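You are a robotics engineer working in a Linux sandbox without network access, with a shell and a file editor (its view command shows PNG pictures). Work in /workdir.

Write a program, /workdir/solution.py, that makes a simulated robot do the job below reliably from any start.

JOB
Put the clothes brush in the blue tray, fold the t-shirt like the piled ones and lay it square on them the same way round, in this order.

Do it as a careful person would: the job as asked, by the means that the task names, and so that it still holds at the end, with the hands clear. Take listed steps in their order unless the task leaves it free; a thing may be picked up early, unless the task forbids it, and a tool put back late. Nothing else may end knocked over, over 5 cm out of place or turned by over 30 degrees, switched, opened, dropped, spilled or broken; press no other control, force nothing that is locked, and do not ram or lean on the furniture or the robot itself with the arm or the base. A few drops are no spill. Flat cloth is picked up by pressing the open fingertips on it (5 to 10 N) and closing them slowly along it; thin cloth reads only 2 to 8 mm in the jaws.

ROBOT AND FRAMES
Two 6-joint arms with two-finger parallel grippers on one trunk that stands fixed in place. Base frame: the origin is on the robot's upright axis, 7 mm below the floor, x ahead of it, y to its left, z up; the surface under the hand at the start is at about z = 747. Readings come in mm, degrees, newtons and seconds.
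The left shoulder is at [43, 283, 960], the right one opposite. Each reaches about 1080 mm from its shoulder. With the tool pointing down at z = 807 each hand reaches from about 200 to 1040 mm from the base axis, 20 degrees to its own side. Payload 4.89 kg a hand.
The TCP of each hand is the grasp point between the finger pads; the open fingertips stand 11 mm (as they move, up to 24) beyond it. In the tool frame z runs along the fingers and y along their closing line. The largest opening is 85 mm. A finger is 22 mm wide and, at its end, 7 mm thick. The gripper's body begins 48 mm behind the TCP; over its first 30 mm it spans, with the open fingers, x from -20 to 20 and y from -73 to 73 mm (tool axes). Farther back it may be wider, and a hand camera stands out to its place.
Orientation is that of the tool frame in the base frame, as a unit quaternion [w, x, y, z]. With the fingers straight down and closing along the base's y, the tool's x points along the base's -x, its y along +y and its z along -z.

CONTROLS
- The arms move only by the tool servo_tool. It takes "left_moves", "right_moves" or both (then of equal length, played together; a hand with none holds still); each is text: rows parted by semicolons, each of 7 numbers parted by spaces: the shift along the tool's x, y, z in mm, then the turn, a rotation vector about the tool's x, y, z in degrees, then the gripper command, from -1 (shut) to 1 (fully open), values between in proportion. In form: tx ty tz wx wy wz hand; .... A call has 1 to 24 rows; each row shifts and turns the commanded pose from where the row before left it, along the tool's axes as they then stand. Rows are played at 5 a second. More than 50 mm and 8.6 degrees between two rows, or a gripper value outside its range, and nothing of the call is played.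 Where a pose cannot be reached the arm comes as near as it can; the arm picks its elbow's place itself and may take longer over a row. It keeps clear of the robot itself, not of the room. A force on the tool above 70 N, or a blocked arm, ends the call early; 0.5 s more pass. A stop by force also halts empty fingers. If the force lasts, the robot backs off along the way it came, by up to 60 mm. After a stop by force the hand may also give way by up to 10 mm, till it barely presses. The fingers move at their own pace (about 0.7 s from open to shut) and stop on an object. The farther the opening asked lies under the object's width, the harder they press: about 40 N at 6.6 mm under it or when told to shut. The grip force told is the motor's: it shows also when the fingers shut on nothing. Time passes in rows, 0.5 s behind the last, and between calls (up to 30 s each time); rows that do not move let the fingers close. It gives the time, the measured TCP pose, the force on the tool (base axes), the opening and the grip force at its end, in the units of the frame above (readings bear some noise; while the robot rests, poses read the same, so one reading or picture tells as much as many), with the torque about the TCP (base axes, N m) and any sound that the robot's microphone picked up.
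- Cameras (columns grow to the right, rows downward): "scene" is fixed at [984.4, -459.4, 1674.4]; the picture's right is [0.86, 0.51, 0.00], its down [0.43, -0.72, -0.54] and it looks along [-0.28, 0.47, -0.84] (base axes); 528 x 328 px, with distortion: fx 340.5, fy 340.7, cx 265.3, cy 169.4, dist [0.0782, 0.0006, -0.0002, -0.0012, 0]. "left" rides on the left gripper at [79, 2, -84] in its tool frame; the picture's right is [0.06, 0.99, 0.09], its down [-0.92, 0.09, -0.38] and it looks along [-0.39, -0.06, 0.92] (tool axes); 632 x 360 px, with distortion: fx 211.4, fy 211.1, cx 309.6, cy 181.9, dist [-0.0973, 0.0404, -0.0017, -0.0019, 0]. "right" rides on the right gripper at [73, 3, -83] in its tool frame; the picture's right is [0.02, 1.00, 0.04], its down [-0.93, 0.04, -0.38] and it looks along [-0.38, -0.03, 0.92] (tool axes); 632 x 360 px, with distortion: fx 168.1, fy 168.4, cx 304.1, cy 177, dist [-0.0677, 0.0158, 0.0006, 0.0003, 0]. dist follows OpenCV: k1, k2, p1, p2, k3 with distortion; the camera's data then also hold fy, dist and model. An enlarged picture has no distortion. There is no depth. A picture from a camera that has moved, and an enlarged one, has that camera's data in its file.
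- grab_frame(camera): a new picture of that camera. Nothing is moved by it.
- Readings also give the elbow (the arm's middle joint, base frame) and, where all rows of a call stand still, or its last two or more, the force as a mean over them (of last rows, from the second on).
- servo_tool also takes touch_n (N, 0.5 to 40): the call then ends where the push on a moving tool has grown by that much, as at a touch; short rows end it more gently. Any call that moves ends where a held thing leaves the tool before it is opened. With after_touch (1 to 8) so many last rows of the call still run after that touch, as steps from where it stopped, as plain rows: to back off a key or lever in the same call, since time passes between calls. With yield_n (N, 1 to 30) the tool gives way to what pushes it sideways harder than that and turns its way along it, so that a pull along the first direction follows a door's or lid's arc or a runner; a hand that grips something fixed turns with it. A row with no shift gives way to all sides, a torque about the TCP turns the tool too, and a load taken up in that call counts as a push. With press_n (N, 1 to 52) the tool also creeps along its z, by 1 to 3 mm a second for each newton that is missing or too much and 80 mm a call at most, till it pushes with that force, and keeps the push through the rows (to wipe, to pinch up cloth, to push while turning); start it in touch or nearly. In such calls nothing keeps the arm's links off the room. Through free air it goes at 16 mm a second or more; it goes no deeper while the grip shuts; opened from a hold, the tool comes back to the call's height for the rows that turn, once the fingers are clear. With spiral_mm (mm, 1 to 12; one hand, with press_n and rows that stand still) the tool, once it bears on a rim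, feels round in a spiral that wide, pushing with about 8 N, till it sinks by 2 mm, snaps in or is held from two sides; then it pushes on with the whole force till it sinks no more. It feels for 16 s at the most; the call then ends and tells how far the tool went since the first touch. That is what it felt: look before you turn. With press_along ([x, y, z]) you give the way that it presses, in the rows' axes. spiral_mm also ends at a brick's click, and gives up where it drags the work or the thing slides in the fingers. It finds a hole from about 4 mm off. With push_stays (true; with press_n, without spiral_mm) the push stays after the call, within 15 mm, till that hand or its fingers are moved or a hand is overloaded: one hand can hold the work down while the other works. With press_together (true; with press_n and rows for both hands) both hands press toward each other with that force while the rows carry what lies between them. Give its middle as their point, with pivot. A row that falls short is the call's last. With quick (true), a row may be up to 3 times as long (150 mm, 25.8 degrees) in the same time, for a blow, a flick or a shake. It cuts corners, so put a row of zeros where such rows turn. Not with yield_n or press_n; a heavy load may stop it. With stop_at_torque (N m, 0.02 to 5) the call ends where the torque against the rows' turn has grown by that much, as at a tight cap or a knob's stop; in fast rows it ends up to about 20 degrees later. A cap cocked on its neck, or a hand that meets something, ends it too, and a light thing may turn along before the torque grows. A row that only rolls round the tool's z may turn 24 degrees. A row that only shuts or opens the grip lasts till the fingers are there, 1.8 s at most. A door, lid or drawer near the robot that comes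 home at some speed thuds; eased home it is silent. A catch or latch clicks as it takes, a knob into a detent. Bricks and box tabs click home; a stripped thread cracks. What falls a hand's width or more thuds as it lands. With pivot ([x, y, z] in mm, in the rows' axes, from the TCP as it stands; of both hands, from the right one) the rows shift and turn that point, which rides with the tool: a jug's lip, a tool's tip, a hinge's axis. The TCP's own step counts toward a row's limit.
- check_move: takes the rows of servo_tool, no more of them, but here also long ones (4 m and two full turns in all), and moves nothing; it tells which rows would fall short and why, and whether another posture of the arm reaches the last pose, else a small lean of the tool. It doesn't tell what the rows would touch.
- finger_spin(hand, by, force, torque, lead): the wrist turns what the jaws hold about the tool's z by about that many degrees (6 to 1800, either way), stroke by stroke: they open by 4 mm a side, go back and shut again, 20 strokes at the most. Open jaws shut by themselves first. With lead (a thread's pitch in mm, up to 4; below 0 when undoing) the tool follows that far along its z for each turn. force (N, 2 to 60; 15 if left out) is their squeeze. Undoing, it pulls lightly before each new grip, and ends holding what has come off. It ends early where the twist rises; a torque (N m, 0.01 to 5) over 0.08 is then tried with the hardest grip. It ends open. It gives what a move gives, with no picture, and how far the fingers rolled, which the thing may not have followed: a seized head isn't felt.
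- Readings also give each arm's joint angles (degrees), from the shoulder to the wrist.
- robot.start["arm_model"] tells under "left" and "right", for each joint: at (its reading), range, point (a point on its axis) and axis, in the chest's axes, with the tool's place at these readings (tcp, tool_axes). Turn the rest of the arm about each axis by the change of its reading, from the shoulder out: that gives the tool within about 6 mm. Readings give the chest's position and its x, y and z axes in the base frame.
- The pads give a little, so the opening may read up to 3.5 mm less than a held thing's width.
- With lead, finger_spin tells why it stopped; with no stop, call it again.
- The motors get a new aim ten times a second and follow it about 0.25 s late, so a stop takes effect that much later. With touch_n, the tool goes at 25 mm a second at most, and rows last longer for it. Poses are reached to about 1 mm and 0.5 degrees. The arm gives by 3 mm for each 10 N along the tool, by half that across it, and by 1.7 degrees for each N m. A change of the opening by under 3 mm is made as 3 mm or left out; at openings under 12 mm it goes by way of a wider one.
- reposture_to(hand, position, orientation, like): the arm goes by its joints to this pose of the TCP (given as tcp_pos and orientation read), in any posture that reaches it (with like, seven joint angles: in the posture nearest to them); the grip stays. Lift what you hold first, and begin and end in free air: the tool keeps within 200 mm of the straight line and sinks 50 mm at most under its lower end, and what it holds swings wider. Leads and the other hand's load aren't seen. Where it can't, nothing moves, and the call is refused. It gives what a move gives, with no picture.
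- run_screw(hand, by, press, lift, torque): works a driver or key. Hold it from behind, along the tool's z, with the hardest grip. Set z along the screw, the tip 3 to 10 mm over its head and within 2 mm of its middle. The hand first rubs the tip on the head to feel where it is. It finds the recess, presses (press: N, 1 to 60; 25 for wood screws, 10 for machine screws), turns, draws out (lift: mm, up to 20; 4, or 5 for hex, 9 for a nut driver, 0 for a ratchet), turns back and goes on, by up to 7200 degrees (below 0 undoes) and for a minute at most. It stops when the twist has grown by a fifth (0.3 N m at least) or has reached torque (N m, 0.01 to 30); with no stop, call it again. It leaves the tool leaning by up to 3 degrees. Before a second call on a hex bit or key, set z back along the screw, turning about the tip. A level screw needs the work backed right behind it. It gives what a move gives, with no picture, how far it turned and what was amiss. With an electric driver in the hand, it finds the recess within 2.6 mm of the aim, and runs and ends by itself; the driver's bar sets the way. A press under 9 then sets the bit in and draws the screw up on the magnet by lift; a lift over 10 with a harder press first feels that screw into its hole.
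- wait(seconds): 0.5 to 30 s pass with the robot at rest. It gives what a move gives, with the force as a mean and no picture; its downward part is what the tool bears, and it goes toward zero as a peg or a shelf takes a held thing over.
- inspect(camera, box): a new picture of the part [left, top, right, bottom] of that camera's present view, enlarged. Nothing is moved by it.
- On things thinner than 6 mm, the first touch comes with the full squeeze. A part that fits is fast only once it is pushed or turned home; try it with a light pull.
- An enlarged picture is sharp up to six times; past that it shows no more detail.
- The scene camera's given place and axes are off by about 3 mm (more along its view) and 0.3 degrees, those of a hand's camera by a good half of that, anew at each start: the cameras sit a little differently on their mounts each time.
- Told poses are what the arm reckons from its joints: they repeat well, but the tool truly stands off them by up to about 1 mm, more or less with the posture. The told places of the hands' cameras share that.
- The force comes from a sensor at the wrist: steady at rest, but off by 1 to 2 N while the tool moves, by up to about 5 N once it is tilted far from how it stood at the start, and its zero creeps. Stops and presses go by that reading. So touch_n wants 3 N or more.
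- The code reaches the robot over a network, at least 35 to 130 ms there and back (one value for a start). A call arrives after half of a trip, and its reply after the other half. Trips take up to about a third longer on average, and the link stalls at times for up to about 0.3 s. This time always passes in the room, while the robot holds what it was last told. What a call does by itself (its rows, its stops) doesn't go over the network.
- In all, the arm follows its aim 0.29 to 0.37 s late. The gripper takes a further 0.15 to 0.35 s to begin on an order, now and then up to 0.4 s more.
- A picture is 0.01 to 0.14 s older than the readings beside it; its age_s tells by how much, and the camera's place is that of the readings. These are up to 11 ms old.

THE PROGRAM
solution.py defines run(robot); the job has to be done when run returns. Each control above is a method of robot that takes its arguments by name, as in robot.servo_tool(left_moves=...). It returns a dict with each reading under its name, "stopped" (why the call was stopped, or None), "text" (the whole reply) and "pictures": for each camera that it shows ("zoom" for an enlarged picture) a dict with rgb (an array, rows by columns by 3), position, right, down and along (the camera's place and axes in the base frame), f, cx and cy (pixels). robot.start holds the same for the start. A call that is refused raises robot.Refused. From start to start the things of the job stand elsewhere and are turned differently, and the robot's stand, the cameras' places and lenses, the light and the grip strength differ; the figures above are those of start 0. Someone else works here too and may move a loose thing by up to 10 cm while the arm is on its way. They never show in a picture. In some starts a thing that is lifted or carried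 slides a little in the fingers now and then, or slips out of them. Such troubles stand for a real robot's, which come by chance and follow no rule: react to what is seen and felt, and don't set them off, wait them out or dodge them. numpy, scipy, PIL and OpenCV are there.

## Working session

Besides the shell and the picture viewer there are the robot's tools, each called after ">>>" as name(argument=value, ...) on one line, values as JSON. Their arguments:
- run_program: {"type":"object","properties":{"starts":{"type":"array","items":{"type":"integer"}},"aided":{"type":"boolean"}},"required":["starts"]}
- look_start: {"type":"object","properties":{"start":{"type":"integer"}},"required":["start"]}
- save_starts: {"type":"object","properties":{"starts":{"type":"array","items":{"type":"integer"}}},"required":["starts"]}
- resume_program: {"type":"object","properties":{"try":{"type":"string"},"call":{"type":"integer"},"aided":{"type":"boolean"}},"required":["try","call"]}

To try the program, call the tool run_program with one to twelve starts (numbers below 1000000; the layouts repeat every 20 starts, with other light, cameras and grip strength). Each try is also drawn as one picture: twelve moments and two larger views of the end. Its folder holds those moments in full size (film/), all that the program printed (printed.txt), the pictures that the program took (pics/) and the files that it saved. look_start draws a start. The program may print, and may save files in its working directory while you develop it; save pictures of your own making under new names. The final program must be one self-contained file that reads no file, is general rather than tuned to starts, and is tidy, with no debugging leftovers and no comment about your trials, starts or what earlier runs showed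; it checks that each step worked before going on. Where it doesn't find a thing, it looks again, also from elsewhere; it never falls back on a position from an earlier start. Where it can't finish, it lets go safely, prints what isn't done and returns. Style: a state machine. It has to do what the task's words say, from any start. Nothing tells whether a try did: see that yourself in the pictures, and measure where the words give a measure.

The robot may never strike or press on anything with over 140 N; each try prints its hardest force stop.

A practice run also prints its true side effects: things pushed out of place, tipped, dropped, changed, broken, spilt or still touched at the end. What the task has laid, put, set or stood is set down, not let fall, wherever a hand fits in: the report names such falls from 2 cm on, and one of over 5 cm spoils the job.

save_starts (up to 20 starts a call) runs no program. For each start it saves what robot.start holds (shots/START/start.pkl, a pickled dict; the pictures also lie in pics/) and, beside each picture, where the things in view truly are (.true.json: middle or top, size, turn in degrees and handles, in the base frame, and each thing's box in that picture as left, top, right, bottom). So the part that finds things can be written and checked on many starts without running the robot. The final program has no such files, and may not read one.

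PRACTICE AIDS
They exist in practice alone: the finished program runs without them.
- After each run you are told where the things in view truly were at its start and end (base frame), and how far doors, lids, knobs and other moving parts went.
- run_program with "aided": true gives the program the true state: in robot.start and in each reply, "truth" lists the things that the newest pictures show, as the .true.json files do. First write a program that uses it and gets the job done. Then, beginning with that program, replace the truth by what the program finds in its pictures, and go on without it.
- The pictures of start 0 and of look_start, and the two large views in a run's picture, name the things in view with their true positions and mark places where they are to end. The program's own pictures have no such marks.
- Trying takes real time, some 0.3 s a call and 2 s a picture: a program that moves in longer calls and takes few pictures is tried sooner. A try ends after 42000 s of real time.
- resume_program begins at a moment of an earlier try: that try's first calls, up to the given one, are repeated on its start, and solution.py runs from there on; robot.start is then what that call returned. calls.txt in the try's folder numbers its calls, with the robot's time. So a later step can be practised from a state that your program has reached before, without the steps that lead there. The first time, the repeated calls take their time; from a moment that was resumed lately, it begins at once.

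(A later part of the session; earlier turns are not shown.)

```bash
cd /workdir && cat src/d_see.py
```

```text
# ---------------------------------------------------------------- pictures

def project(camera, points):
    """Columns and rows of these points in a camera's picture; far outside where it can't see them."""
    ray = points - camera["position"]
    depth = ray @ camera["along"]
    x, y = (ray @ camera[axis] / np.maximum(depth, 1.0) for axis in ("right", "down"))
    r = np.minimum(x * x + y * y, 9.0)
    valid = (depth > 1) & (r < 9)
    if camera.get("dist") is not None:
        k1, k2, p1, p2, k3 = camera["dist"]
        valid &= 1 + 3 * k1 * r + 5 * k2 * r ** 2 + 7 * k3 * r ** 3 > 0.2
        gain = 1 + k1 * r + k2 * r ** 2 + k3 * r ** 3
        x, y = (x * gain + 2 * p1 * x * y + p2 * (r + 2 * x * x),
                y * gain + 2 * p2 * x * y + p1 * (r + 2 * y * y))
    return (np.where(valid, camera["f"] * x + camera["cx"], -1e3),
            np.where(valid, camera.get("fy", camera["f"]) * y + camera["cy"], -1e3))


def ramp(value, low, high):
    return np.clip((value - low) / (high - low), 0, 1).astype(np.float32)


def disc(radius):
    return cv2.getStructuringElement(cv2.MORPH_ELLIPSE, (2 * int(radius) + 1,) * 2)


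class View:
    """A hand camera's picture, sorted into colour layers against the table's own colour."""

    def __init__(self, picture, pose):
        self.camera, self.pose = picture, pose
        log = np.log(cv2.GaussianBlur(np.float32(picture["rgb"]), (0, 0), 0.7) + 6)
        red, green, light = log[..., 0] - log[..., 1], log[..., 1] - log[..., 2], log[..., :2].mean(-1)
        plain = (np.abs(red + green) < 0.35) & (light > np.percentile(light, 90) - 1.2)
        if plain.mean() > 0.03:
            red, green = red - np.median(red[plain]), green - np.median(green[plain])
        hue = np.degrees(np.arctan2(green, red))
        cloth = (green > 0.45) & (hue > 58) & (hue < 100)
        strength, tone = (np.median(green[cloth]), np.median(hue[cloth])) if cloth.mean() > 0.01 else (0.8, 72)
        self.layers = {
            "yellow": ramp(green / strength, 0.22, 0.72) * ramp(hue, tone - 20, tone - 10),
            "brown": ramp(red, 0.1, 0.24) * ramp(red, 0.85, 0.7) * ramp(hue, 6, 14) * ramp(hue, tone - 9, tone - 17),
            "blue": ramp(-red - green, 0.14, 0.28),
            "light": np.float32(light),
        }

    def hidden(self, points):
        """Which of these points the camera's own hand covers."""
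        eye = (self.camera["position"] - self.pose.pos) @ self.pose.rot
        ray = np.float32((points - self.camera["position"]) @ self.pose.rot)
        slope_x, slope_y = (ray[..., i] / np.maximum(ray[..., 2], 1.0) for i in (0, 1))
        half, tip = self.pose.gap / 2, tip_length(self.pose.gap)
        hidden = slope_x < -1.3
        for z in np.arange(tip + 3, -56, -8):
            inner = np.interp(z, [-50, tip - 36], [0, half - 4])
            outer = np.interp(z, [-35, tip - 25, tip], [78, half + 22, half + 13])
            y = np.abs(eye[1] + slope_y * (z - eye[2]))
            hidden |= (np.abs(eye[0] + slope_x * (z - eye[2])) < 16) & (y > inner) & (y < outer)
        return hidden

    def read(self, layer, points):
        """The layer's values at these points, and whether each is in the picture."""
        image = self.layers[layer]
        u, v = project(self.camera, points)
        inside = (u > 1) & (v > 1) & (u < image.shape[1] - 2) & (v < image.shape[0] - 2)
        return ndimage.map_coordinates(image, [v, u], order=1, mode="nearest"), inside

    def sample(self, layer, points):
        values, inside = self.read(layer, points)
        return values, inside & ~self.hidden(points)


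class Chart:
    """A level grid in a frame, for looking at the views from straight above."""

    def __init__(self, frame, along, across, cell):
        self.frame, self.cell = frame, cell
        self.a, self.b = np.meshgrid(np.arange(along[0], along[1] + 1e-6, cell),
                                     np.arange(across[0], across[1] + 1e-6, cell), indexing="ij")
        self.points = frame.at(self.a, self.b)

    def layer(self, views, name):
        """The layer, mostly from the steepest view of each cell, and which cells are seen at all."""
        total, weights = np.zeros(self.a.shape), np.zeros(self.a.shape)
        for view in views:
            values, seen = view.sample(name, self.points)
            ray = view.camera["position"] - self.points
            weight = seen * (ray[..., 2] / np.linalg.norm(ray, axis=-1)) ** 24
            total, weights = total + weight * values, weights + weight
        return np.float32(total / np.maximum(weights, 1e-30)), weights > 0

    def filled(self, polygon):
        cells = (np.asarray(polygon) - [self.a[0, 0], self.b[0, 0]])[:, ::-1] / self.cell
        return cv2.fillPoly(np.zeros(self.a.shape, np.uint8), [np.int32(np.round(cells * 16))], 1, shift=4) > 0

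    def opened(self, mask, radius):
        return cv2.morphologyEx(np.uint8(mask), cv2.MORPH_OPEN, disc(radius / self.cell)) > 0

    def grown(self, mask, radius):
        return cv2.dilate(np.uint8(mask), disc(radius / self.cell)) > 0

    def pieces(self, mask, least_area):
        """The connected parts of a mask, the largest first."""
        _, labels, stats, _ = cv2.connectedComponentsWithStats(np.uint8(mask))
        areas = stats[1:, cv2.CC_STAT_AREA] * self.cell ** 2
        return [labels == i + 1 for i in np.argsort(-areas) if areas[i] >= least_area]

    def rectangle(self, mask):
        """The smallest rectangle round a mask: its frame (along its length), length and width."""
        (a, b), (length, width), yaw = cv2.minAreaRect(np.float32(np.c_[self.a[mask], self.b[mask]]))
        if length < width:
            length, width, yaw = width, length, yaw + 90
        return self.frame.moved(a, b, yaw=yaw), length + self.cell / 2, width + self.cell / 2


def work_chart(height, cell, near=None, reach=220):
    """A chart round a place, or else of all that the hands can reach."""
    if near is None:
        return Chart(Frame(0, 0, height), (120, 1120), (-760, 760), cell)
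    return Chart(Frame(near[0], near[1], height), (-reach, reach), (-reach, reach), cell)


def best_match(chart, image, radius, pattern, yaws):
    """The frame in which a pattern (a function of a turned chart) matches the image best."""
    radius = chart.cell * round(radius / chart.cell)
    patch = Chart(Frame(0, 0, 0), (-radius, radius), (-radius, radius), chart.cell)
    found = []
    for yaw in yaws:
        score = cv2.filter2D(np.float32(image), -1, np.float32(pattern(patch, yaw)),
                             borderType=cv2.BORDER_CONSTANT)
        cell = np.unravel_index(score.argmax(), score.shape)
        found.append((score[cell], chart.a[cell], chart.b[cell], yaw))
    _, a, b, yaw = max(found)
    return chart.frame.moved(a, b, yaw=yaw)


def match_outline(views, layer, chart, outline, yaws):
    """Roughly where a shape of this colour lies."""
    middle = (outline.min(0) + outline.max(0)) / 2

    def pattern(patch, yaw):
        shape = patch.filled(Frame(0, 0, 0, yaw).at(*(outline - middle).T)[:, :2])
        return 2.0 * shape - patch.grown(shape, 24)

    values, seen = chart.layer(views, layer)
    radius = np.linalg.norm(outline - middle, axis=1).max() + 24
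    return best_match(chart, (2 * values - 0.8) * seen, radius, pattern, yaws).moved(*-middle)


def fit_outline(views, layer, frame, outline, free_height=False, slack=2.0):
    """Settle an outline on the colour edges. Gives its frame and the part of it that is confirmed."""
    spots, normals = [], []
    for p, q in zip(outline, np.roll(outline, -1, axis=0)):
        count = int(np.linalg.norm(q - p) / 10)
        spots += [p + (q - p) * (i + 0.5) / count for i in range(count)]
        normals += [unit([p[1] - q[1], q[0] - p[0]])] * count
    spots, normals = np.array(spots), np.array(normals)
    confirmed = 0.0
    for reach, scale in ((28, 5.0), (16, slack), (14, slack)):
        steps = np.arange(-reach, reach + 1.0)
        lines = frame.at(*np.moveaxis(spots[:, None] + steps[:, None] * normals[:, None], -1, 0))
        index, edges, eyes = [], [], []
        for view in views:
            values, seen = view.sample(layer, lines)
            values = ndimage.uniform_filter1d(values, 3, axis=1)
            falls = (values[:, :-1] >= 0.5) & (values[:, 1:] < 0.5) & seen[:, :-1] & seen[:, 1:]
            for i in np.flatnonzero(falls.any(1)):
                j = min(np.flatnonzero(falls[i]), key=lambda j: abs(j - reach))
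                index.append(i)
                edges.append(lines[i, j:j + 2].mean(0))
                eyes.append(view.camera["position"])
        if len(index) < 12:
            return frame, 0.0
        index, eyes = np.array(index), np.array(eyes)
        rays, height = np.array(edges) - eyes, frame.origin[2]

        def misfit(p):
            z = p[3] if free_height else height
            hits = eyes + rays * ((z - eyes[:, 2]) / rays[:, 2])[:, None]
            return ((Frame(p[0], p[1], z, p[2]).local(hits) - spots[index]) * normals[index]).sum(1)

        guess = [*frame.origin[:2], frame.yaw] + [height] * free_height
        fit = optimize.least_squares(misfit, guess, loss="cauchy", f_scale=scale, x_scale="jac", max_nfev=25)
        frame = Frame(*fit.x[:2], fit.x[3] if free_height else height, fit.x[2])
        confirmed = len(set(index[np.abs(fit.fun) < 3 + slack])) / len(spots)
    return frame, confirmed


def box_outline(size):
    return np.array([(-1, 1), (1, 1), (1, -1), (-1, -1)]) * size[:2] / 2


def shirt_outline(folded):
    """The shirt's outline with these sides (1 left, -1 right) folded under."""
    outline = []
    for side in (1, -1):
        half = HALF_OUTLINE
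        if side in folded:
            half = [(0, FOLD_LINE - 2), (468, FOLD_LINE - 2)] + [p for p in half if p[1] < FOLD_LINE]
        outline += [(a, side * b) for a, b in half][::side]
    return np.array(outline, float)


def find_shirt(views, table, folded=(), near=None, free_height=False):
    """The shirt's frame, at the middle of its hem and on the table, or None."""
    outline, lift = shirt_outline(folded), 8 if len(folded) == 2 else 4
    chart = work_chart(table + lift, 8, near, 440)
    frame = match_outline(views, "yellow", chart, outline, range(-60, 61, 4))
    frame, confirmed = fit_outline(views, "yellow", frame, outline, free_height, 6 if len(folded) == 2 else 2)
    return frame.moved(height=-lift) if confirmed > 0.3 else None


def find_tray(views, table, near=None):
    """The tray's frame, at its middle and on the table, or None."""
    outline, lift = box_outline(TRAY), 0.8 * TRAY[2]
    chart = work_chart(table + lift, 8 if near is None else 5, near, 260)
    frame = match_outline(views, "blue", chart, outline, range(0, 180, 5))
    frame, confirmed = fit_outline(views, "blue", frame, outline, slack=6)
    return frame.moved(height=-lift) if confirmed > 0.4 else None


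def find_brush(views, table, near=None):
    """The brush's frame, at its middle and on what it lies on, or None."""
    lift = 0.8 * BRUSH[2]
    chart = work_chart(table + lift, 4 if near is None else 2, near, 200)
    brown, _ = chart.layer(views, "brown")
    found = []
    for piece in chart.pieces(chart.opened(brown > 0.5, 6), 1800):
        frame, length, width = chart.rectangle(piece)
        fill = piece.sum() * chart.cell ** 2 / (length * width)
        if 115 < length < 175 and 15 < width < 75 and fill > 0.7:
            found.append((abs(length - BRUSH[0]) + abs(width - BRUSH[1]), frame.moved(height=-lift)))
    return min(found, key=lambda f: f[0])[1] if found else None


def print_pattern(a, b, blur):
    """How dark the chest print is at these places round the chest point."""
    return sum(dark * ramp(np.minimum(a - a0, a1 - a), -blur, blur) * ramp(np.minimum(b - b0, b1 - b), -blur, blur)
               for a0, a1, b0, b1, dark in PRINT)


def find_print(views, height, near=None, apart_from=None):
    """The frame of a folded shirt's top, by its chest print: at its middle, along to the collar; or None."""
    chart = work_chart(height, 4, near)
    yellow, light = (chart.layer(views, name)[0] for name in ("yellow", "light"))
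    cloth = cv2.morphologyEx(yellow, cv2.MORPH_CLOSE, disc(6)) > 0.5
    dark = np.minimum(cv2.morphologyEx(light, cv2.MORPH_BLACKHAT, disc(6)), 0.9) * ~chart.grown(~cloth, 8)
    if apart_from is not None:
        dark *= np.linalg.norm((chart.points - apart_from)[..., :2], axis=-1) > 170

    def pattern(patch, yaw):
        a, b = np.moveaxis(Frame(0, 0, 0, yaw).local(patch.points), -1, 0)
        field = (a > -112) & (a < 30) & (np.abs(b) < 62)
        shape = print_pattern(a, b, 4)
        return (shape - shape[field].mean()) * field

    frame = best_match(chart, dark, 128, pattern, range(0, 360, 8))
    a, b = (g.ravel() for g in np.meshgrid(np.arange(-108, 28, 2.5), np.arange(-60, 61, 2.5)))
    shape = print_pattern(a, b, 2.5)
    usable = [(v, v.sample("light", frame.at(a, b))[1]) for v in views]
    usable = [(view, seen) for view, seen in usable if seen.mean() > 0.8]
    if not usable:
        return None

    def unlikeness(p):
        points = Frame(*p).at(a, b)
        return np.mean([np.corrcoef(view.read("light", points[seen])[0], shape[seen])[0, 1]
                        for view, seen in usable])

    guess = np.array([*frame.origin, frame.yaw])
    fit = optimize.minimize(unlikeness, guess, method="Nelder-Mead", options={
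        "initial_simplex": np.vstack([guess, guess + np.diag([4, 4, 8, 4])]), "xatol": 0.2, "fatol": 1e-3})
    return Frame(*fit.x) if fit.fun < -0.6 and abs(fit.x[2] - height) < 45 else None


Flap = namedtuple("Flap", "crease tip depth area")


def find_flaps(views, shirt, folded=()):
    """The parts that are missing from the shirt's outline because they are turned over, the deepest first.

    Each has the frame of its crease (along: outward), and the place where its tip belongs.
    """
    chart = Chart(shirt.moved(height=8), (-20, 520), (-300, 300), 3)
    yellow, seen = chart.layer(views, "yellow")
    cloth = ndimage.binary_fill_holes(yellow > 0.5)
    whole = chart.filled(shirt_outline(folded))
    flaps = []
    for piece in chart.pieces(chart.opened(whole & seen & ~cloth, 6), 500):
        border = chart.grown(piece, 6) & cloth
        if border.sum() < 8:
            continue
        line = np.float32(np.c_[chart.a[border], chart.b[border]])
        da, db, a, b = cv2.fitLine(line, cv2.DIST_HUBER, 0, 0.01, 0.01).ravel()
        cells = np.c_[chart.a[piece], chart.b[piece]]
        out = np.array([db, -da]) * np.sign((cells.mean(0) - [a, b]) @ [db, -da])
        beyond = (cells - [a, b]) @ out
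        depth = beyond.max()
        tip = cells[beyond > depth - 5].mean(0)
        crease = shirt.moved(*(tip - out * ((tip - [a, b]) @ out)), yaw=heading(out))
        flaps.append(Flap(crease, shirt.at(*tip), depth, piece.sum() * chart.cell ** 2))
    return sorted(flaps, key=lambda flap: -flap.depth)
```

```bash
cd /workdir && cat src/e_plan.py src/f_eyes.py src/g_job.py dev/hook.py dev/e6.py dev/sheet.py
```

```text
# ---------------------------------------------------------------- plans

def easiest_first(*choices):
    """All combinations of these choices, those made of early entries first."""
    ranked = itertools.product(*(list(enumerate(choice)) for choice in choices))
    return [[value for _, value in mix] for mix in sorted(ranked, key=lambda mix: sum(i for i, _ in mix))]


def brush_pose(place, yaw, lean, height=0.0, gap=WIDE_OPEN):
    """A hand round the back of a brush that lies `height` above this place."""
    rot = leaned(tool_down(yaw), direction(yaw), lean)
    return Pose(place.at(height=BRUSH_GRIP + height), rot, gap)


def plan_brush(body, brush, goal, hands=HANDS):
    """Stations for one hand: round the brush, above it, above the goal, at the goal."""
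    def plans():
        for lean, hand, pick, put in itertools.product((0, 10, -10, 20, -20, 28, -28), hands, (0, 180), (0, 180)):
            pick, put = wrap(brush.yaw, 180) + pick, wrap(goal.yaw, 180) + put
            yield [{hand: brush_pose(place, yaw, lean, height)} for place, yaw, height in
                   ((brush, pick, 0), (brush, pick, CARRY), (goal, put, CARRY), (goal, put, 0))]

    return body.choose(plans())


def plan_side_fold(body, shirt, side, shift=0.0):
    """Stations for both hands: on the fold line, with it lifted, and with it laid down `shift` farther out."""
    outward = side * shirt.across
    own = "left" if side > 0 else "right"
    path = ((FOLD_LINE, CLOTH), (FOLD_LINE - SIDE_LIFT + 10, SIDE_LIFT), (FOLD_LINE + shift, CLOTH + 4))

    def plans():
        for far, sideways in itertools.product((own, OTHER[own]), (0, 5)):
            for far_lean, near_lean, swing in easiest_first((0, 8, 16, 24, 30), (0, 8, -8, 16, -16, 24, -24),
                                                            (0, 15, 30)):
                plan = []
                for i, (b, height) in enumerate(path):
                    station = {}
                    for hand, a, lean in ((far, SHOULDER_PINCH, far_lean), (OTHER[far], HEM_PINCH, near_lean)):
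                        rot = leaned(tool_down(shirt.yaw), shirt.along, lean)
                        tilt = swing if i == 1 else sideways * (hand != own)
                        rot = leaned(rot, -SIDE[hand] * shirt.across, tilt)
                        station[hand] = tips_at(shirt.at(a, 0, height) + b * outward, rot, 0 if i else PINCH_GAP)
                    plan.append(station)
                yield plan

    return body.choose(plans())


def plan_cross_fold(body, strip, pile, leans=None):
    """Stations for both hands: across the strip, with it hanging, over the pile's collar end, and laid down."""
    def pair(frame, a, height, inward, swings):
        station = {}
        for hand, lean, swing in zip(HANDS, inward, swings):
            side = SIDE[hand]
            rot = leaned(leaned(tool_down(frame.yaw - 90 * side), -side * frame.across, lean), frame.along, swing)
            station[hand] = tips_at(frame.at(a, side * STRIP_PINCH, height), rot, 0)
        return station

    high = pile.origin[2] - strip.origin[2] + HANG + 30
    free = [s for s in easiest_first(*[(0, 15, -15, 30, 45, 60)] * 2) if abs(s[0] - s[1]) <= 30]
    laid = [s for s in easiest_first(*[(20, 10, 30, 0, 40, -10, -20, -30)] * 2) if abs(s[0] - s[1]) <= 30]
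    stops = ((strip, CROSS_LINE, 2 * CLOTH, [(0, 0)]), (strip, CROSS_LINE, high, free),
             (pile, LANDING, HANG + 30, free), (pile, LAID_AT, LAID_HEIGHT, laid))

    def plans():
        for inward in [leans] if leans else easiest_first((15, 5, 25), (20, 28, 36, 44)):
            yield [body.choose([pair(frame, a, height, inward, s)] for s in swings)[0][0]
                   for frame, a, height, swings in stops]

    return body.choose(plans())


# ---------------------------------------------------------------- looking

class Eyes:
    """Brings the hands' cameras over a place and takes their pictures."""

    CLEAR_ANGLE = 31.0  # from the tool's axis to where the fingers come into the picture

    def __init__(self, robot, arms):
        self.robot, self.arms, self.mounts = robot, arms, {}
        for hand in HANDS:
            picture, pose = robot.start["pictures"][hand], arms.measured(hand)
            self.mounts[hand] = {**picture, "position": (picture["position"] - pose.pos) @ pose.rot,
                                 **{axis: picture[axis] @ pose.rot for axis in ("right", "down", "along")}}

    def viewpoint(self, hand, eye, target, reach):
        """The pose with the camera at `eye` that shows `reach` before and behind the target."""
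        mount = self.mounts[hand]
        top = np.degrees(np.arctan2(-mount["along"][0], mount["along"][2]) - np.arctan(mount["cy"] / mount["f"]))
        near, far = np.degrees(np.arctan2(target[0] - eye[0] + np.array([-reach, reach]), eye[2] - target[2]))
        lean = min((near + far - top - self.CLEAR_ANGLE) / 2, near - top - 2)
        rot = leaned(tool_down(), direction(0), lean)
        return Pose(np.asarray(eye, float) - rot @ mount["position"], rot, WIDE_OPEN)

    def take(self, hand, target=None, reach=None):
        """A picture from where the hand is, enlarged round the target if that gains detail."""
        mount, pose = self.mounts[hand], self.arms.measured(hand)
        if target is not None:
            camera = {**mount, "position": pose.pos + pose.rot @ mount["position"],
                      **{axis: pose.rot @ mount[axis] for axis in ("right", "down", "along")}}
            u, v = project(camera, Frame(*target).at(*np.meshgrid(*np.outer(np.ones(2) * reach, [-1, 0, 1]))))
            rows, columns = mount["rgb"].shape[:2]
            box = [int(np.clip(value, 0, limit)) for value, limit in
                   ((u.min(), columns), (v.min(), rows), (u.max(), columns), (v.max(), rows))]
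            if u.min() > -500 and 30 < box[2] - box[0] < 0.8 * columns and 30 < box[3] - box[1] < 0.8 * rows:
                return View(self.robot.inspect(camera=hand, box=box)["pictures"]["zoom"], pose)
        return View(self.robot.grab_frame(camera=hand)["pictures"][hand], pose)

    def look_with_both(self, target, reach, height, floor, apart=170):
        """Pictures of a place from either side above it."""
        def plans():
            for back, inward, lower in easiest_first((50, 120, 190, 260, 330, -20), (1, 0.75, 0.5, 0.25, 0),
                                                     (0, 50, 100)):
                yield [{hand: self.viewpoint(hand, [target[0] - back, inward * target[1] + apart * SIDE[hand],
                                                    target[2] + height - lower], target, np.min(reach))
                        for hand in HANDS}]

        self.arms.travel(self.arms.body.choose(plans())[0][0], floor)
        return [self.take(hand, target, reach) for hand in HANDS]

    def look_with_one(self, target, reach, height, floor):
        """A picture of a place from above it, by the hand on that side."""
        hand = "left" if target[1] > 0 else "right"
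        plans = ([{hand: self.viewpoint(hand, target + [-back, 0, height], target, reach),
                   OTHER[hand]: parked(OTHER[hand])}] for back in (30, 100, -30, 170, -90, 240))
        self.arms.travel(self.arms.body.choose(plans)[0][0], floor)
        return [self.take(hand, target, reach)]


# ---------------------------------------------------------------- the job

class Job:
    """The state machine: each state is a method that returns the next one."""

    SURVEY_SPOTS = [(560, 50), (800, 100), (560, -200), (560, 350), (380, 0)]

    def __init__(self, robot):
        self.robot = robot
        self.arms = Arms(robot)
        self.body = self.arms.body
        self.eyes = Eyes(robot, self.arms)
        self.table = 747.0
        self.shirt = self.brush = self.tray = self.pile = None
        self.folded = []

    @property
    def floor(self):
        """The height that the TCPs travel above."""
        return self.table + BRUSH_GRIP + CARRY

    def search(self, name, finder, views=None):
        """Look for a thing in the given views, then from one survey spot after the other."""
        found = finder(views) if views else None
        for x, y in self.SURVEY_SPOTS:
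            if found is None:
                self.views = self.eyes.look_with_both(np.array([x, y, self.table]), (350, 700), 590, self.floor, 250)
                found = finder(self.views)
        if found is None:
            raise Failure(f"I can't find the {name}")
        return found

    def survey(self):
        self.shirt = self.search("t-shirt", lambda views: find_shirt(views, self.table, free_height=True))
        self.table = self.shirt.origin[2]
        self.pile = self.search("pile", lambda views: find_print(views, self.table + 58, None, self.shirt.at(340)), self.views)
        self.body.avoid("pile", Frame(*self.pile.origin[:2], self.table, self.pile.yaw), [*FOLDED, 64])
        return self.feel_table

    def feel_table(self):
        heights = []
        for hand in HANDS:
            def free(spot):
                chart = work_chart(self.table + 10, 6, spot, 30)
                return all(chart.layer(self.views, name)[0].max() < 0.5 for name in ("yellow", "brown", "blue"))

            spots = [self.shirt.at(a, SIDE[hand] * b) for a, b in
                     ((220, 230), (140, 230), (60, 230), (510, 150), (535, 0), (220, -230), (140, -230))]
            plan, room = self.body.choose([{hand: tips_at(spot + 16 * UP, tool_down(), 0), OTHER[hand]: parked(OTHER[hand])}]
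                                          for spot in spots if free(spot))
            if room < ROOM / 2:
                continue
            self.arms.travel(plan[0], self.floor)
            if self.arms.touch({hand: shifted(plan[0][hand], -36 * UP)}):
                heights.append(tips_of(self.arms.measured(hand))[2])
            self.arms.move({hand: plan[0][hand]})
        if not heights:
            raise Failure("I can't feel the table")
        print("table", self.table, heights)
        self.table = float(np.mean(heights))

    def see_shirt(self):
        views = self.eyes.look_with_both(self.shirt.at(250), (285, 330), 600, self.floor)
        self.shirt = find_shirt(views, self.table, self.folded, self.shirt.at(250))
        return views




import time as _time, os as _os
START=int(_os.getcwd().split('start')[-1]) if 'start' in _os.getcwd() else -1
class Spy:
    def __init__(s,r): s._r=r; s._t=_time.time(); s._n=0; s.start=r.start; s.Refused=r.Refused; s.f=open('log.txt','w')
    def say(s,*a): print(*a,file=s.f,flush=True)
    def __getattr__(s,name):
        def call(**kw):
            rep=getattr(s._r,name)(**kw); s._n+=1
            opt={k:v for k,v in kw.items() if 'moves' not in k}
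            line=f"#{s._n} {name[:5]} {opt or ''} real={_time.time()-s._t:.0f}"
            if 'left_tcp_pos' in rep and name in('servo_tool','wait'):
                line+=f" t={rep['time']}"+''.join(f" | {h[0]} {rep[h+'_tcp_pos']} F{rep[h+'_contact_force']} g{rep[h+'_finger_gap']}/{rep[h+'_gripper_force']}" for h in HANDS if h+'_moves' in kw or name=='wait').replace(', ',',')
            if name=='check_move': line+=' '+rep['text'][:200]
            s.say(line,(rep.get('stopped') or '')[:90])
            if name in('inspect','grab_frame'):
                for t in rep.get('truth') or []:
                    if t['name']=='yellow t-shirt': s.say('     T',str({k:v for k,v in t.items() if k not in('name','box','centre')}).replace('.0','').replace(', ',',').replace("'",''))
            return rep
        return call
def _fr(f): return 'None' if f is None else '(%.0f %.0f %.0f %.1f)'%(*f.origin,f.yaw)
Frame.__repr__=_fr
def snap(job,c,r):
    pic=job.robot.start['pictures']['scene']; u,v=project(pic,np.asarray(c,float)); k=pic['f']*r/((c-pic['position'])@pic['along'])
    if 10<u<518 and 10<v<318: job.robot.inspect(camera='scene',box=[int(max(0,u-1.4*k)),int(max(0,v-k)),int(min(528,u+1.4*k)),int(min(328,v+k))])
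def run(robot):
    robot=Spy(robot); j=Job(robot); j.survey(); j.feel_table(); A=j.arms; var=(START//20)%3
    for it in range(3):
        V=j.see_shirt(); fl=find_flaps(V,j.shirt)
        print(j.shirt,[(j.shirt.local(f.tip).round().tolist(),round(f.depth)) for f in fl],round(_time.time()-robot._t))
        if not fl or it==2: break
        f=fl[0]; c=f.crease; d=f.depth
        if var==0: path=[(-d-15,6.5,0),(d+5,6.5,0)]; yaws=(0,180)
        elif var==1: path=[(-d+25,7,60),(-d+25,7,0),(0,d*.8,0),(d-10,12,0)]; yaws=(90,270)
        def plans():
            for lean,hand,y in itertools.product((0,10,20,30),HANDS[::1 if f.tip[1]>0 else -1],(90,270)):
                rot=tool_down(c.yaw+y); rot=leaned(rot,unit((c.origin-j.body.base[hand])*[1,1,0]),lean)
                yield [{hand:tips_at(c.at(a,0,h+9*np.sin(np.radians(lean))),rot,g),OTHER[hand]:parked(OTHER[hand])} for a,h,g in path]
        pl,room=j.body.choose(plans()); hand=list(pl[0])[0]
        A.travel({**pl[0],hand:shifted(pl[0][hand],30*UP)},j.floor); A.move(pl[0],step=15)
        if var==0:
            A.move({hand:between(pl[0][hand],pl[1][hand],.45)},step=20); snap(j,c.origin,170)
            A.move(pl[1],step=20); snap(j,c.origin,170)
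        else:
            A.move(*[{hand:tips_at(tips_of(pl[0][hand]),pl[0][hand].rot,g)} for g in (40,20,0)]); snap(j,c.origin,170)
            A.move(pl[2],step=25); snap(j,c.origin,170); A.move(pl[3],step=25); A.grip([hand],30)
import sys,glob,cv2,numpy as np,os
def sheet(files,out,cols=3,w=526,h=330):
    ims=[]
    for f in files:
        im=cv2.imread(f); k=min(w/im.shape[1],h/im.shape[0]); im=cv2.resize(im,None,fx=k,fy=k,interpolation=cv2.INTER_AREA)[:h,:w]
        c=np.zeros((h,w,3),'u1'); c[:im.shape[0],:im.shape[1]]=im
        cv2.putText(c,os.path.basename(f)[:-4],(4,16),0,.5,(0,0,255),1); ims.append(c)
    while len(ims)%cols: ims.append(ims[0]*0)
    cv2.imwrite(out,np.vstack([np.hstack(ims[i:i+cols]) for i in range(0,len(ims),cols)]))
if __name__=='__main__':
    d=glob.glob(f'/workdir/runs/{sys.argv[1]}*')[0]
    fs=sorted(f for f in glob.glob(d+'/pics/*.png') if not os.path.basename(f).startswith('000'))
    if len(sys.argv)>2: fs=[f for f in fs if any(k in os.path.basename(f) for k in sys.argv[2:])]
    sheet(fs,'/workdir/dev/sheet.png'); print(len(fs))
```

```bash
cd /workdir && cat dev/t6.py dev/t7.py dev/t3.py; cat dev/geo.py; ls dev/data runs/009_start11 runs/009_start11/pics; cat runs/009_start11/log.txt; nproc; free -g
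```

```text
from sol import *
import geo,pickle,time,t3
def views_of(s,keys):
    d,_=geo.load(s); pics=pickle.load(open(f'data/v{s}.pkl','rb')); out=[]
    for k,h in keys:
        p=pics[k]; p0=d['pictures'][h]; w,x,y,z=d[h+'_orientation']; R0=Rotation.from_quat([x,y,z,w]).as_matrix()
        C=lambda q:np.array([q['right'],q['down'],q['along']]).T
        R=C(p)@C(p0).T@R0; out.append(View(p,Pose(p['position']-R@R0.T@(p0['position']-d[h+'_tcp_pos']),R,85.)))
    return out
def err(f,c,yaw,per=360,z=None):
    return 'NONE' if f is None else '(%.0f %.0f %.1f°%s)'%(f.origin[0]-c[0],f.origin[1]-c[1],wrap(f.yaw-yaw,per),'' if z is None else ' z%.0f'%(f.origin[2]-z))
if __name__=='__main__':
  for s in [0,1,2,3,4,5,6,7,8,9,10,11,13,14,15,16,18,19]:
    b,sh,p,tr=geo.truth(geo.load(s)[1]); zt=b['foot_top_z'][0]; P=t3.pose(sh)
    V=views_of(s,[('002_left','left'),('003_right','right')]); Z=views_of(s,[('006_zoom','left'),('007_zoom','right')])
    t=[time.time()]
    f=find_shirt(V,745,free_height=True); t.append(time.time()); z=f.origin[2]
    B=find_brush(V,z); t.append(time.time()); T=find_tray(V,z); t.append(time.time()); L=find_print(V,z+60,apart_from=f.at(340)); t.append(time.time())
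    g=find_shirt(Z,zt,near=f.at(250)); fl=find_flaps(Z,g); t.append(time.time())
    print(s,'shirt',err(f,P,np.degrees(P[2]),z=zt),err(g,P,np.degrees(P[2])),'brush',err(B,b['centre'],b['yaw'],180),'tray',err(T,tr['centre'],tr['yaw'],180),'pile',err(L,p['centre'],p['yaw']+90,z=p['foot_top_z'][1]))
    for x in fl:
        k=np.argmin(np.linalg.norm(t3.M-g.local(x.tip),axis=1)); q=np.array((sh['own_corners']+[sh['neck']])[k])
        print('      flap tip',g.local(x.tip).round(),'depth %.0f area %d out %.0f'%(x.depth,x.area,x.crease.yaw-g.yaw),'own',x.crease.local(g.at(*t3.M[k])).round(),'->',x.crease.local(q).round(),q[2]-zt)
  print(np.diff(t).round(2))
from sol import *
import geo,t3,time
def world(s):
    d,t=geo.load(s); b,sh,p,tr=geo.truth(t); zt=b['foot_top_z'][0]; P=t3.pose(sh); B=Body(d)
    S=Frame(P[0],P[1],zt,np.degrees(P[2])); br=Frame(*b['centre'][:2],zt,b['yaw']); T=Frame(*tr['centre'][:2],zt,tr['yaw']); L=Frame(*p['centre'][:2],zt+62,p['yaw']+90)
    B.avoid('pile',L.moved(height=-62),[244,215,62]); B.avoid('tray',T,TRAY)
    return B,S,br,T,L
def ln(pose,f): z=pose.rot[:,2]; return '%d/%d'%(round(np.degrees(np.arctan2(z@f.along,-z[2]))),round(np.degrees(np.arcsin(z@f.across))))
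if __name__=='__main__':
  for s in range(20):
    B,S,br,T,L=world(s); t=time.time()
    pl,r=plan_brush(B,br,T); h=list(pl[0])[0]; out=f'{s:2d} brush {h[0]} {ln(pl[0][h],br)} r{r:.0f}'
    for side in (1,-1):
        pl,r=plan_side_fold(B,S,side); out+=f' | s{side} '+' '.join(ln(pl[0][h],S) for h in HANDS)+f' far={list(pl[0])[0][0]} r{r:.0f}'
    pl,r=plan_cross_fold(B,S,L); out+=' | x '+', '.join(' '.join(ln(st[h],f) for h in HANDS) for st,f in zip(pl,(S,S,L,L)))+f' r{r:.0f} {B.room_along(pl):.0f}'
    print(out,'%.1fs'%(time.time()-t))
from geo import *
from scipy.optimize import least_squares
M=np.array([[0,182],[0,-182],[386,-274.5],[386,274.5],[484,0]])
def pose(sh):
    Q=np.array(sh['own_corners']+[sh['neck']])[:,:2]
    def f(p):
        c,s=np.cos(p[2]),np.sin(p[2]); return (M@np.array([[c,s],[-s,c]])+p[:2]-Q).ravel()
    p=least_squares(f,[sh['centre'][0]-260,sh['centre'][1],0],loss='soft_l1',x_scale=[1,1,.003]).x
    return least_squares(f,p,loss='cauchy',x_scale=[1,1,.003]).x
def patch(pic,p,z,A,B):
    c,s=np.cos(p[2]),np.sin(p[2])
    u,v=project(pic,np.stack([p[0]+A*c-B*s,p[1]+A*s+B*c,A*0+z],-1))
    return cv2.remap(pic['rgb'],u.astype('f4'),v.astype('f4'),cv2.INTER_LINEAR).astype('f4')
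if __name__=='__main__':
  A,B=np.meshgrid(np.arange(520,-20,-1.),np.arange(300,-300,-1.),indexing='ij'); st=[]
  for s in [0,1,2,3,4,5,6,7,8,9,10,11,13,14,15,16,18,19]:
    b,sh,p,tr=truth(load(s)[1]); P=pose(sh)
    for k,pic in pickle.load(open(f'data/v{s}.pkl','rb')).items():
        if 'zoom' in k:
            im=patch(pic,P,b['foot_top_z'][0]+4,A,B); st.append(im/np.median(im[300:400,250:350],axis=(0,1))*[200,170,60])
  med=np.median(st,axis=0); y=np.log((med[...,1]+5)/(med[...,2]+5)); m=(y>(y[350,300]+y[350,60])/2*0.9).astype('u1')
  c=max(cv2.findContours(m,cv2.RETR_EXTERNAL,cv2.CHAIN_APPROX_NONE)[0],key=len)
  print([(int(520-q[1]),int(300-q[0])) for q in cv2.approxPolyDP(c,1.6,True)[:,0]])
  A,B=np.meshgrid(np.arange(135,-135,-.5),np.arange(135,-135,-.5),indexing='ij'); ps=[]; col={k:[] for k in('table','shirt','brush','tray','pile')}
  for s in range(40):
    d,t=load(s); b,sh,p,tr=truth(t); zt=b['foot_top_z'][0]; P=pose(sh)
    for cam,pic in d['pictures'].items():
        def c_(q):
            u,v=project(pic,q)
            if not(3<u<pic['rgb'].shape[1]-3 and 3<v<(200 if cam!='scene' else -1)): return None
            return np.log(np.median(pic['rgb'][int(v)-1:int(v)+2,int(u)-1:int(u)+2].reshape(-1,3),axis=0)+4.)
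        cs,sn=np.cos(P[2]),np.sin(P[2]); W=lambda a,bb:[P[0]+a*cs-bb*sn,P[1]+a*sn+bb*cs,zt]
        T=c_(W(180,215))
        if T is None: continue
        for k,q in (('table',W(180,215)),('shirt',W(220,0)),('brush',b['centre'][:2]+[zt+35]),('tray',tr and tr['centre'][:2]+[zt+4])):
            v=None if q is None else c_(q)
            if v is not None:
                if k!='table': v=v-T
                col[k].append([v[0]-v[1],v[1]-v[2],v.mean()])
    if s<20 and s not in(12,17):
        pic=pickle.load(open(f'data/v{s}.pkl','rb'))['002_left']
        im=patch(pic,[*p['centre'][:2],np.radians(p['yaw']+90)],p['foot_top_z'][1]-1,A,B)
        if im[-1].min()>0: ps.append(im/np.median(im[200:300,100:160],axis=(0,1))*[200,170,60])
    pic=d['pictures']['scene']
    if s in (1,2,13,14,17,10): 
        im=patch(pic,[*p['centre'][:2],np.radians(p['yaw']+90)],p['foot_top_z'][1]-1,A,B); ps.append(im/np.median(im[200:300,100:160],axis=(0,1))*[200,170,60])
  np.set_printoptions(precision=2,suppress=True)
  for k,v in col.items():
    if v: print(k,len(v),np.percentile(v,[0,5,50,95,100],axis=0).T)
  print(len(ps))
  cv2.imwrite('t3.png',np.clip(np.hstack([med,cv2.resize(med[10:280,165:435],None,fx=2,fy=2),np.median(ps,axis=0)]),0,255).astype('u1')[:,:,::-1])
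import numpy as np, cv2, pickle, json
def project(pic, P):
    P=np.asarray(P,float); d=P-np.asarray(pic['position'])
    z=d@np.asarray(pic['along']); zz=np.maximum(z,1e-3)
    x=d@np.asarray(pic['right'])/zz; y=d@np.asarray(pic['down'])/zz
    ok=z>1
    if pic.get('dist') is not None:
        k1,k2,p1,p2,k3=pic['dist']; r=x*x+y*y
        ok&=(1+3*k1*r+5*k2*r*r+7*k3*r**3>0.05)&(r<9)
        g=1+k1*r+k2*r*r+k3*r**3
        x,y=x*g+2*p1*x*y+p2*(r+2*x*x), y*g+p1*(r+2*y*y)+2*p2*x*y
    u=pic['f']*x+pic['cx']; v=pic.get('fy',pic['f'])*y+pic['cy']
    return np.where(ok,u,-1e3),np.where(ok,v,-1e3)
def ortho(pic,z,x0=150,x1=1100,y0=-600,y1=650,res=2):
    xs=np.arange(x1,x0,-res); ys=np.arange(y1,y0,-res)
    X,Y=np.meshgrid(xs,ys,indexing='ij')
    u,v=project(pic,np.stack([X,Y,np.full(X.shape,z)],-1))
    return cv2.remap(np.ascontiguousarray(pic['rgb']),u.astype('f4'),v.astype('f4'),cv2.INTER_LINEAR)
def load(s):
    t=[]
    for c in ('scene','left','right'):
        for x in json.load(open(f'/workdir/shots/{s}/pics/000_{c}.true.json'))['things']:
            x.pop('box',None)
            if x not in t: t.append(x)
    t.sort(key=lambda x:-x.get('centre',[0,0,0])[2])
    return pickle.load(open(f'/workdir/shots/{s}/start.pkl','rb')), t
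def truth(t):
    g=lambda n:([x for x in t if x['name']==n and 'centre' in x]+[None])[0]
    return g('clothes brush'),g('yellow t-shirt'),g('folded yellow t-shirt'),g('blue tray')
import glob,os
def loadpic(f):
    p=json.load(open(f[:-4]+'.json')); p={k:(np.array(v) if isinstance(v,list) else v) for k,v in p.items()}
    p['rgb']=np.ascontiguousarray(cv2.imread(f)[:,:,::-1]); return p
dev/data:
v0.pkl
v1.pkl
v10.pkl
v11.pkl
v13.pkl
v14.pkl
v15.pkl
v16.pkl
v18.pkl
v19.pkl
v2.pkl
v3.pkl
v4.pkl
v5.pkl
v6.pkl
v7.pkl
v8.pkl
v9.pkl

runs/009_start11:
calls.txt
film
film.png
log.txt
pics
printed.txt
solution.py

runs/009_start11/pics:
000_left.json
000_left.png
000_right.json
000_right.png
000_scene.json
000_scene.png
002_left.json
002_left.png
003_zoom.json
003_zoom.png
014_zoom.json
014_zoom.png
015_zoom.json
015_zoom.png
020_zoom.json
020_zoom.png
022_zoom.json
022_zoom.png
025_zoom.json
025_zoom.png
026_zoom.json
026_zoom.png
#1 servo  real=1 t=2.1 | l [569.4,296.7,1239.3] F[0.0,0.2,-0.3] g85.2/0.0 | r [577.3,-205.0,1243.7] F[-0.5,0.2,-0.1] g85.2/0.1 
#2 grab_ {'camera': 'left'} real=2 
     T {corners: [[269,203,738],[415,-159,747],[697,-183,738],[646,298,739]],top_z: 753,own_corners: [[269,203,738],[408,-15,751],[650,-257,739],[656,291,739]],lies_open: 1,neck: [750,16,738]}
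#3 inspe {'camera': 'right', 'box': [150, 14, 627, 256]} real=2 
     T {corners: [[269,203,738],[415,-159,747],[697,-183,738],[646,298,739]],top_z: 753,own_corners: [[269,203,738],[408,-15,751],[650,-257,739],[656,291,739]],lies_open: 1,neck: [750,16,738]}
#4 servo  real=5 t=6.0 | l [487.7,247.7,778.2] F[-0.5,-0.5,0.5] g0.0/24.9 | r [400.3,-640.1,1199.9] F[0.4,0.1,-0.2] g85.2/0.0 
#5 servo {'touch_n': 4.0} real=7 t=8.5 | l [487.9,247.5,760.6] F[-0.1,-0.2,0.9] g0.0/25.7 stopped in row 10 (left hand): the force on the tool changed by as much as was asked; the 
#6 servo  real=8 t=9.4 | l [487.6,247.7,778.5] F[-1.0,0.0,-0.6] g0.0/25.0 
#7 servo  real=11 t=13.7 | l [398.1,638.4,1201.9] F[-0.3,-0.1,-0.1] g85.2/0.2 | r [484.7,-210.5,779.6] F[0.1,0.5,0.4] g0.0/19.2 
#8 servo {'touch_n': 4.0} real=13 t=16.3 | r [484.6,-210.6,760.3] F[0.2,0.1,0.5] g0.0/19.9 stopped in row 10 (right hand): the force on the tool changed by as much as was asked; the
#9 servo  real=14 t=17.1 | r [484.7,-212.8,778.2] F[0.0,0.1,-0.3] g0.0/19.9 
#10 servo  real=16 t=20.6 | l [533.8,182.1,1247.2] F[-0.5,0.3,0.8] g85.2/0.2 | r [541.7,-156.6,1252.6] F[0.3,0.2,-0.3] g85.2/0.1 
#11 inspe {'camera': 'left', 'box': [148, 26, 398, 228]} real=17 
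     T {corners: [[269,203,738],[415,-159,747],[697,-183,738],[646,298,739]],top_z: 753,own_corners: [[269,203,738],[408,-15,751],[650,-257,739],[656,291,739]],lies_open: 1,neck: [750,16,738]}
#12 inspe {'camera': 'right', 'box': [251, 21, 479, 221]} real=17 
     T {corners: [[269,203,738],[415,-159,747],[697,-183,738],[646,298,739]],top_z: 753,own_corners: [[269,203,738],[408,-15,751],[650,-257,739],[656,291,739]],lies_open: 1,neck: [750,16,738]}
#13 servo  real=20 t=24.1 | l [398.4,637.9,1201.6] F[-0.4,-0.3,-0.5] g85.2/0.0 | r [427.8,-4.6,796.1] F[-0.1,-0.1,0.4] g0.0/23.6 
#14 servo  real=23 t=25.4 | l [398.4,637.9,1201.6] F[-0.1,0.1,-0.4] g85.2/0.1 | r [428.1,-4.4,767.2] F[0.0,0.3,0.1] g0.0/23.5 
#15 servo  real=36 t=27.3 | r [354.8,-75.7,766.7] F[0.3,0.3,0.4] g0.0/23.5 
#16 inspe {'camera': 'scene', 'box': [165, 158, 336, 280]} real=37 
     T {corners: [[269,203,738],[367,-153,753],[697,-183,739],[646,298,740]],top_z: 764,own_corners: [[269,203,738],[340,-78,750],[650,-257,740],[656,291,739]],lies_open: 1,neck: [750,16,738]}
#17 servo  real=51 t=29.4 | l [398.6,637.9,1201.5] F[0.4,0.2,-0.3] g85.2/0.1 | r [265.0,-161.8,767.0] F[0.6,0.1,0.1] g0.0/23.7 
#18 inspe {'camera': 'scene', 'box': [165, 158, 336, 280]} real=52 
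     T {corners: [[269,203,738],[268,-159,741],[650,-257,740],[656,291,739]],top_z: 749,own_corners: [[269,203,738],[268,-159,741],[650,-257,740],[656,291,739]],lies_open: 1,neck: [750,16,738]}
#19 servo  real=58 t=33.0 | l [535.1,183.7,1245.9] F[-0.5,0.1,-0.8] g85.2/0.1 | r [544.1,-156.1,1250.1] F[-0.5,0.5,-0.6] g85.2/0.1 
#20 inspe {'camera': 'left', 'box': [148, 24, 399, 227]} real=59 
     T {corners: [[269,203,738],[268,-156,747],[650,-257,740],[656,291,739]],top_z: 751,own_corners: [[269,203,738],[268,-156,747],[650,-257,740],[656,291,739]],lies_open: 1,neck: [750,16,738]}
#21 inspe {'camera': 'right', 'box': [250, 19, 480, 219]} real=60 
     T {corners: [[269,203,738],[268,-156,747],[650,-257,740],[656,291,739]],top_z: 751,own_corners: [[269,203,738],[268,-156,747],[650,-257,740],[656,291,739]],lies_open: 1,neck: [750,16,738]}
2
               total        used        free      shared  buff/cache   available
Mem:               3           0           3           0           0           3
Swap:              0           0           0
```

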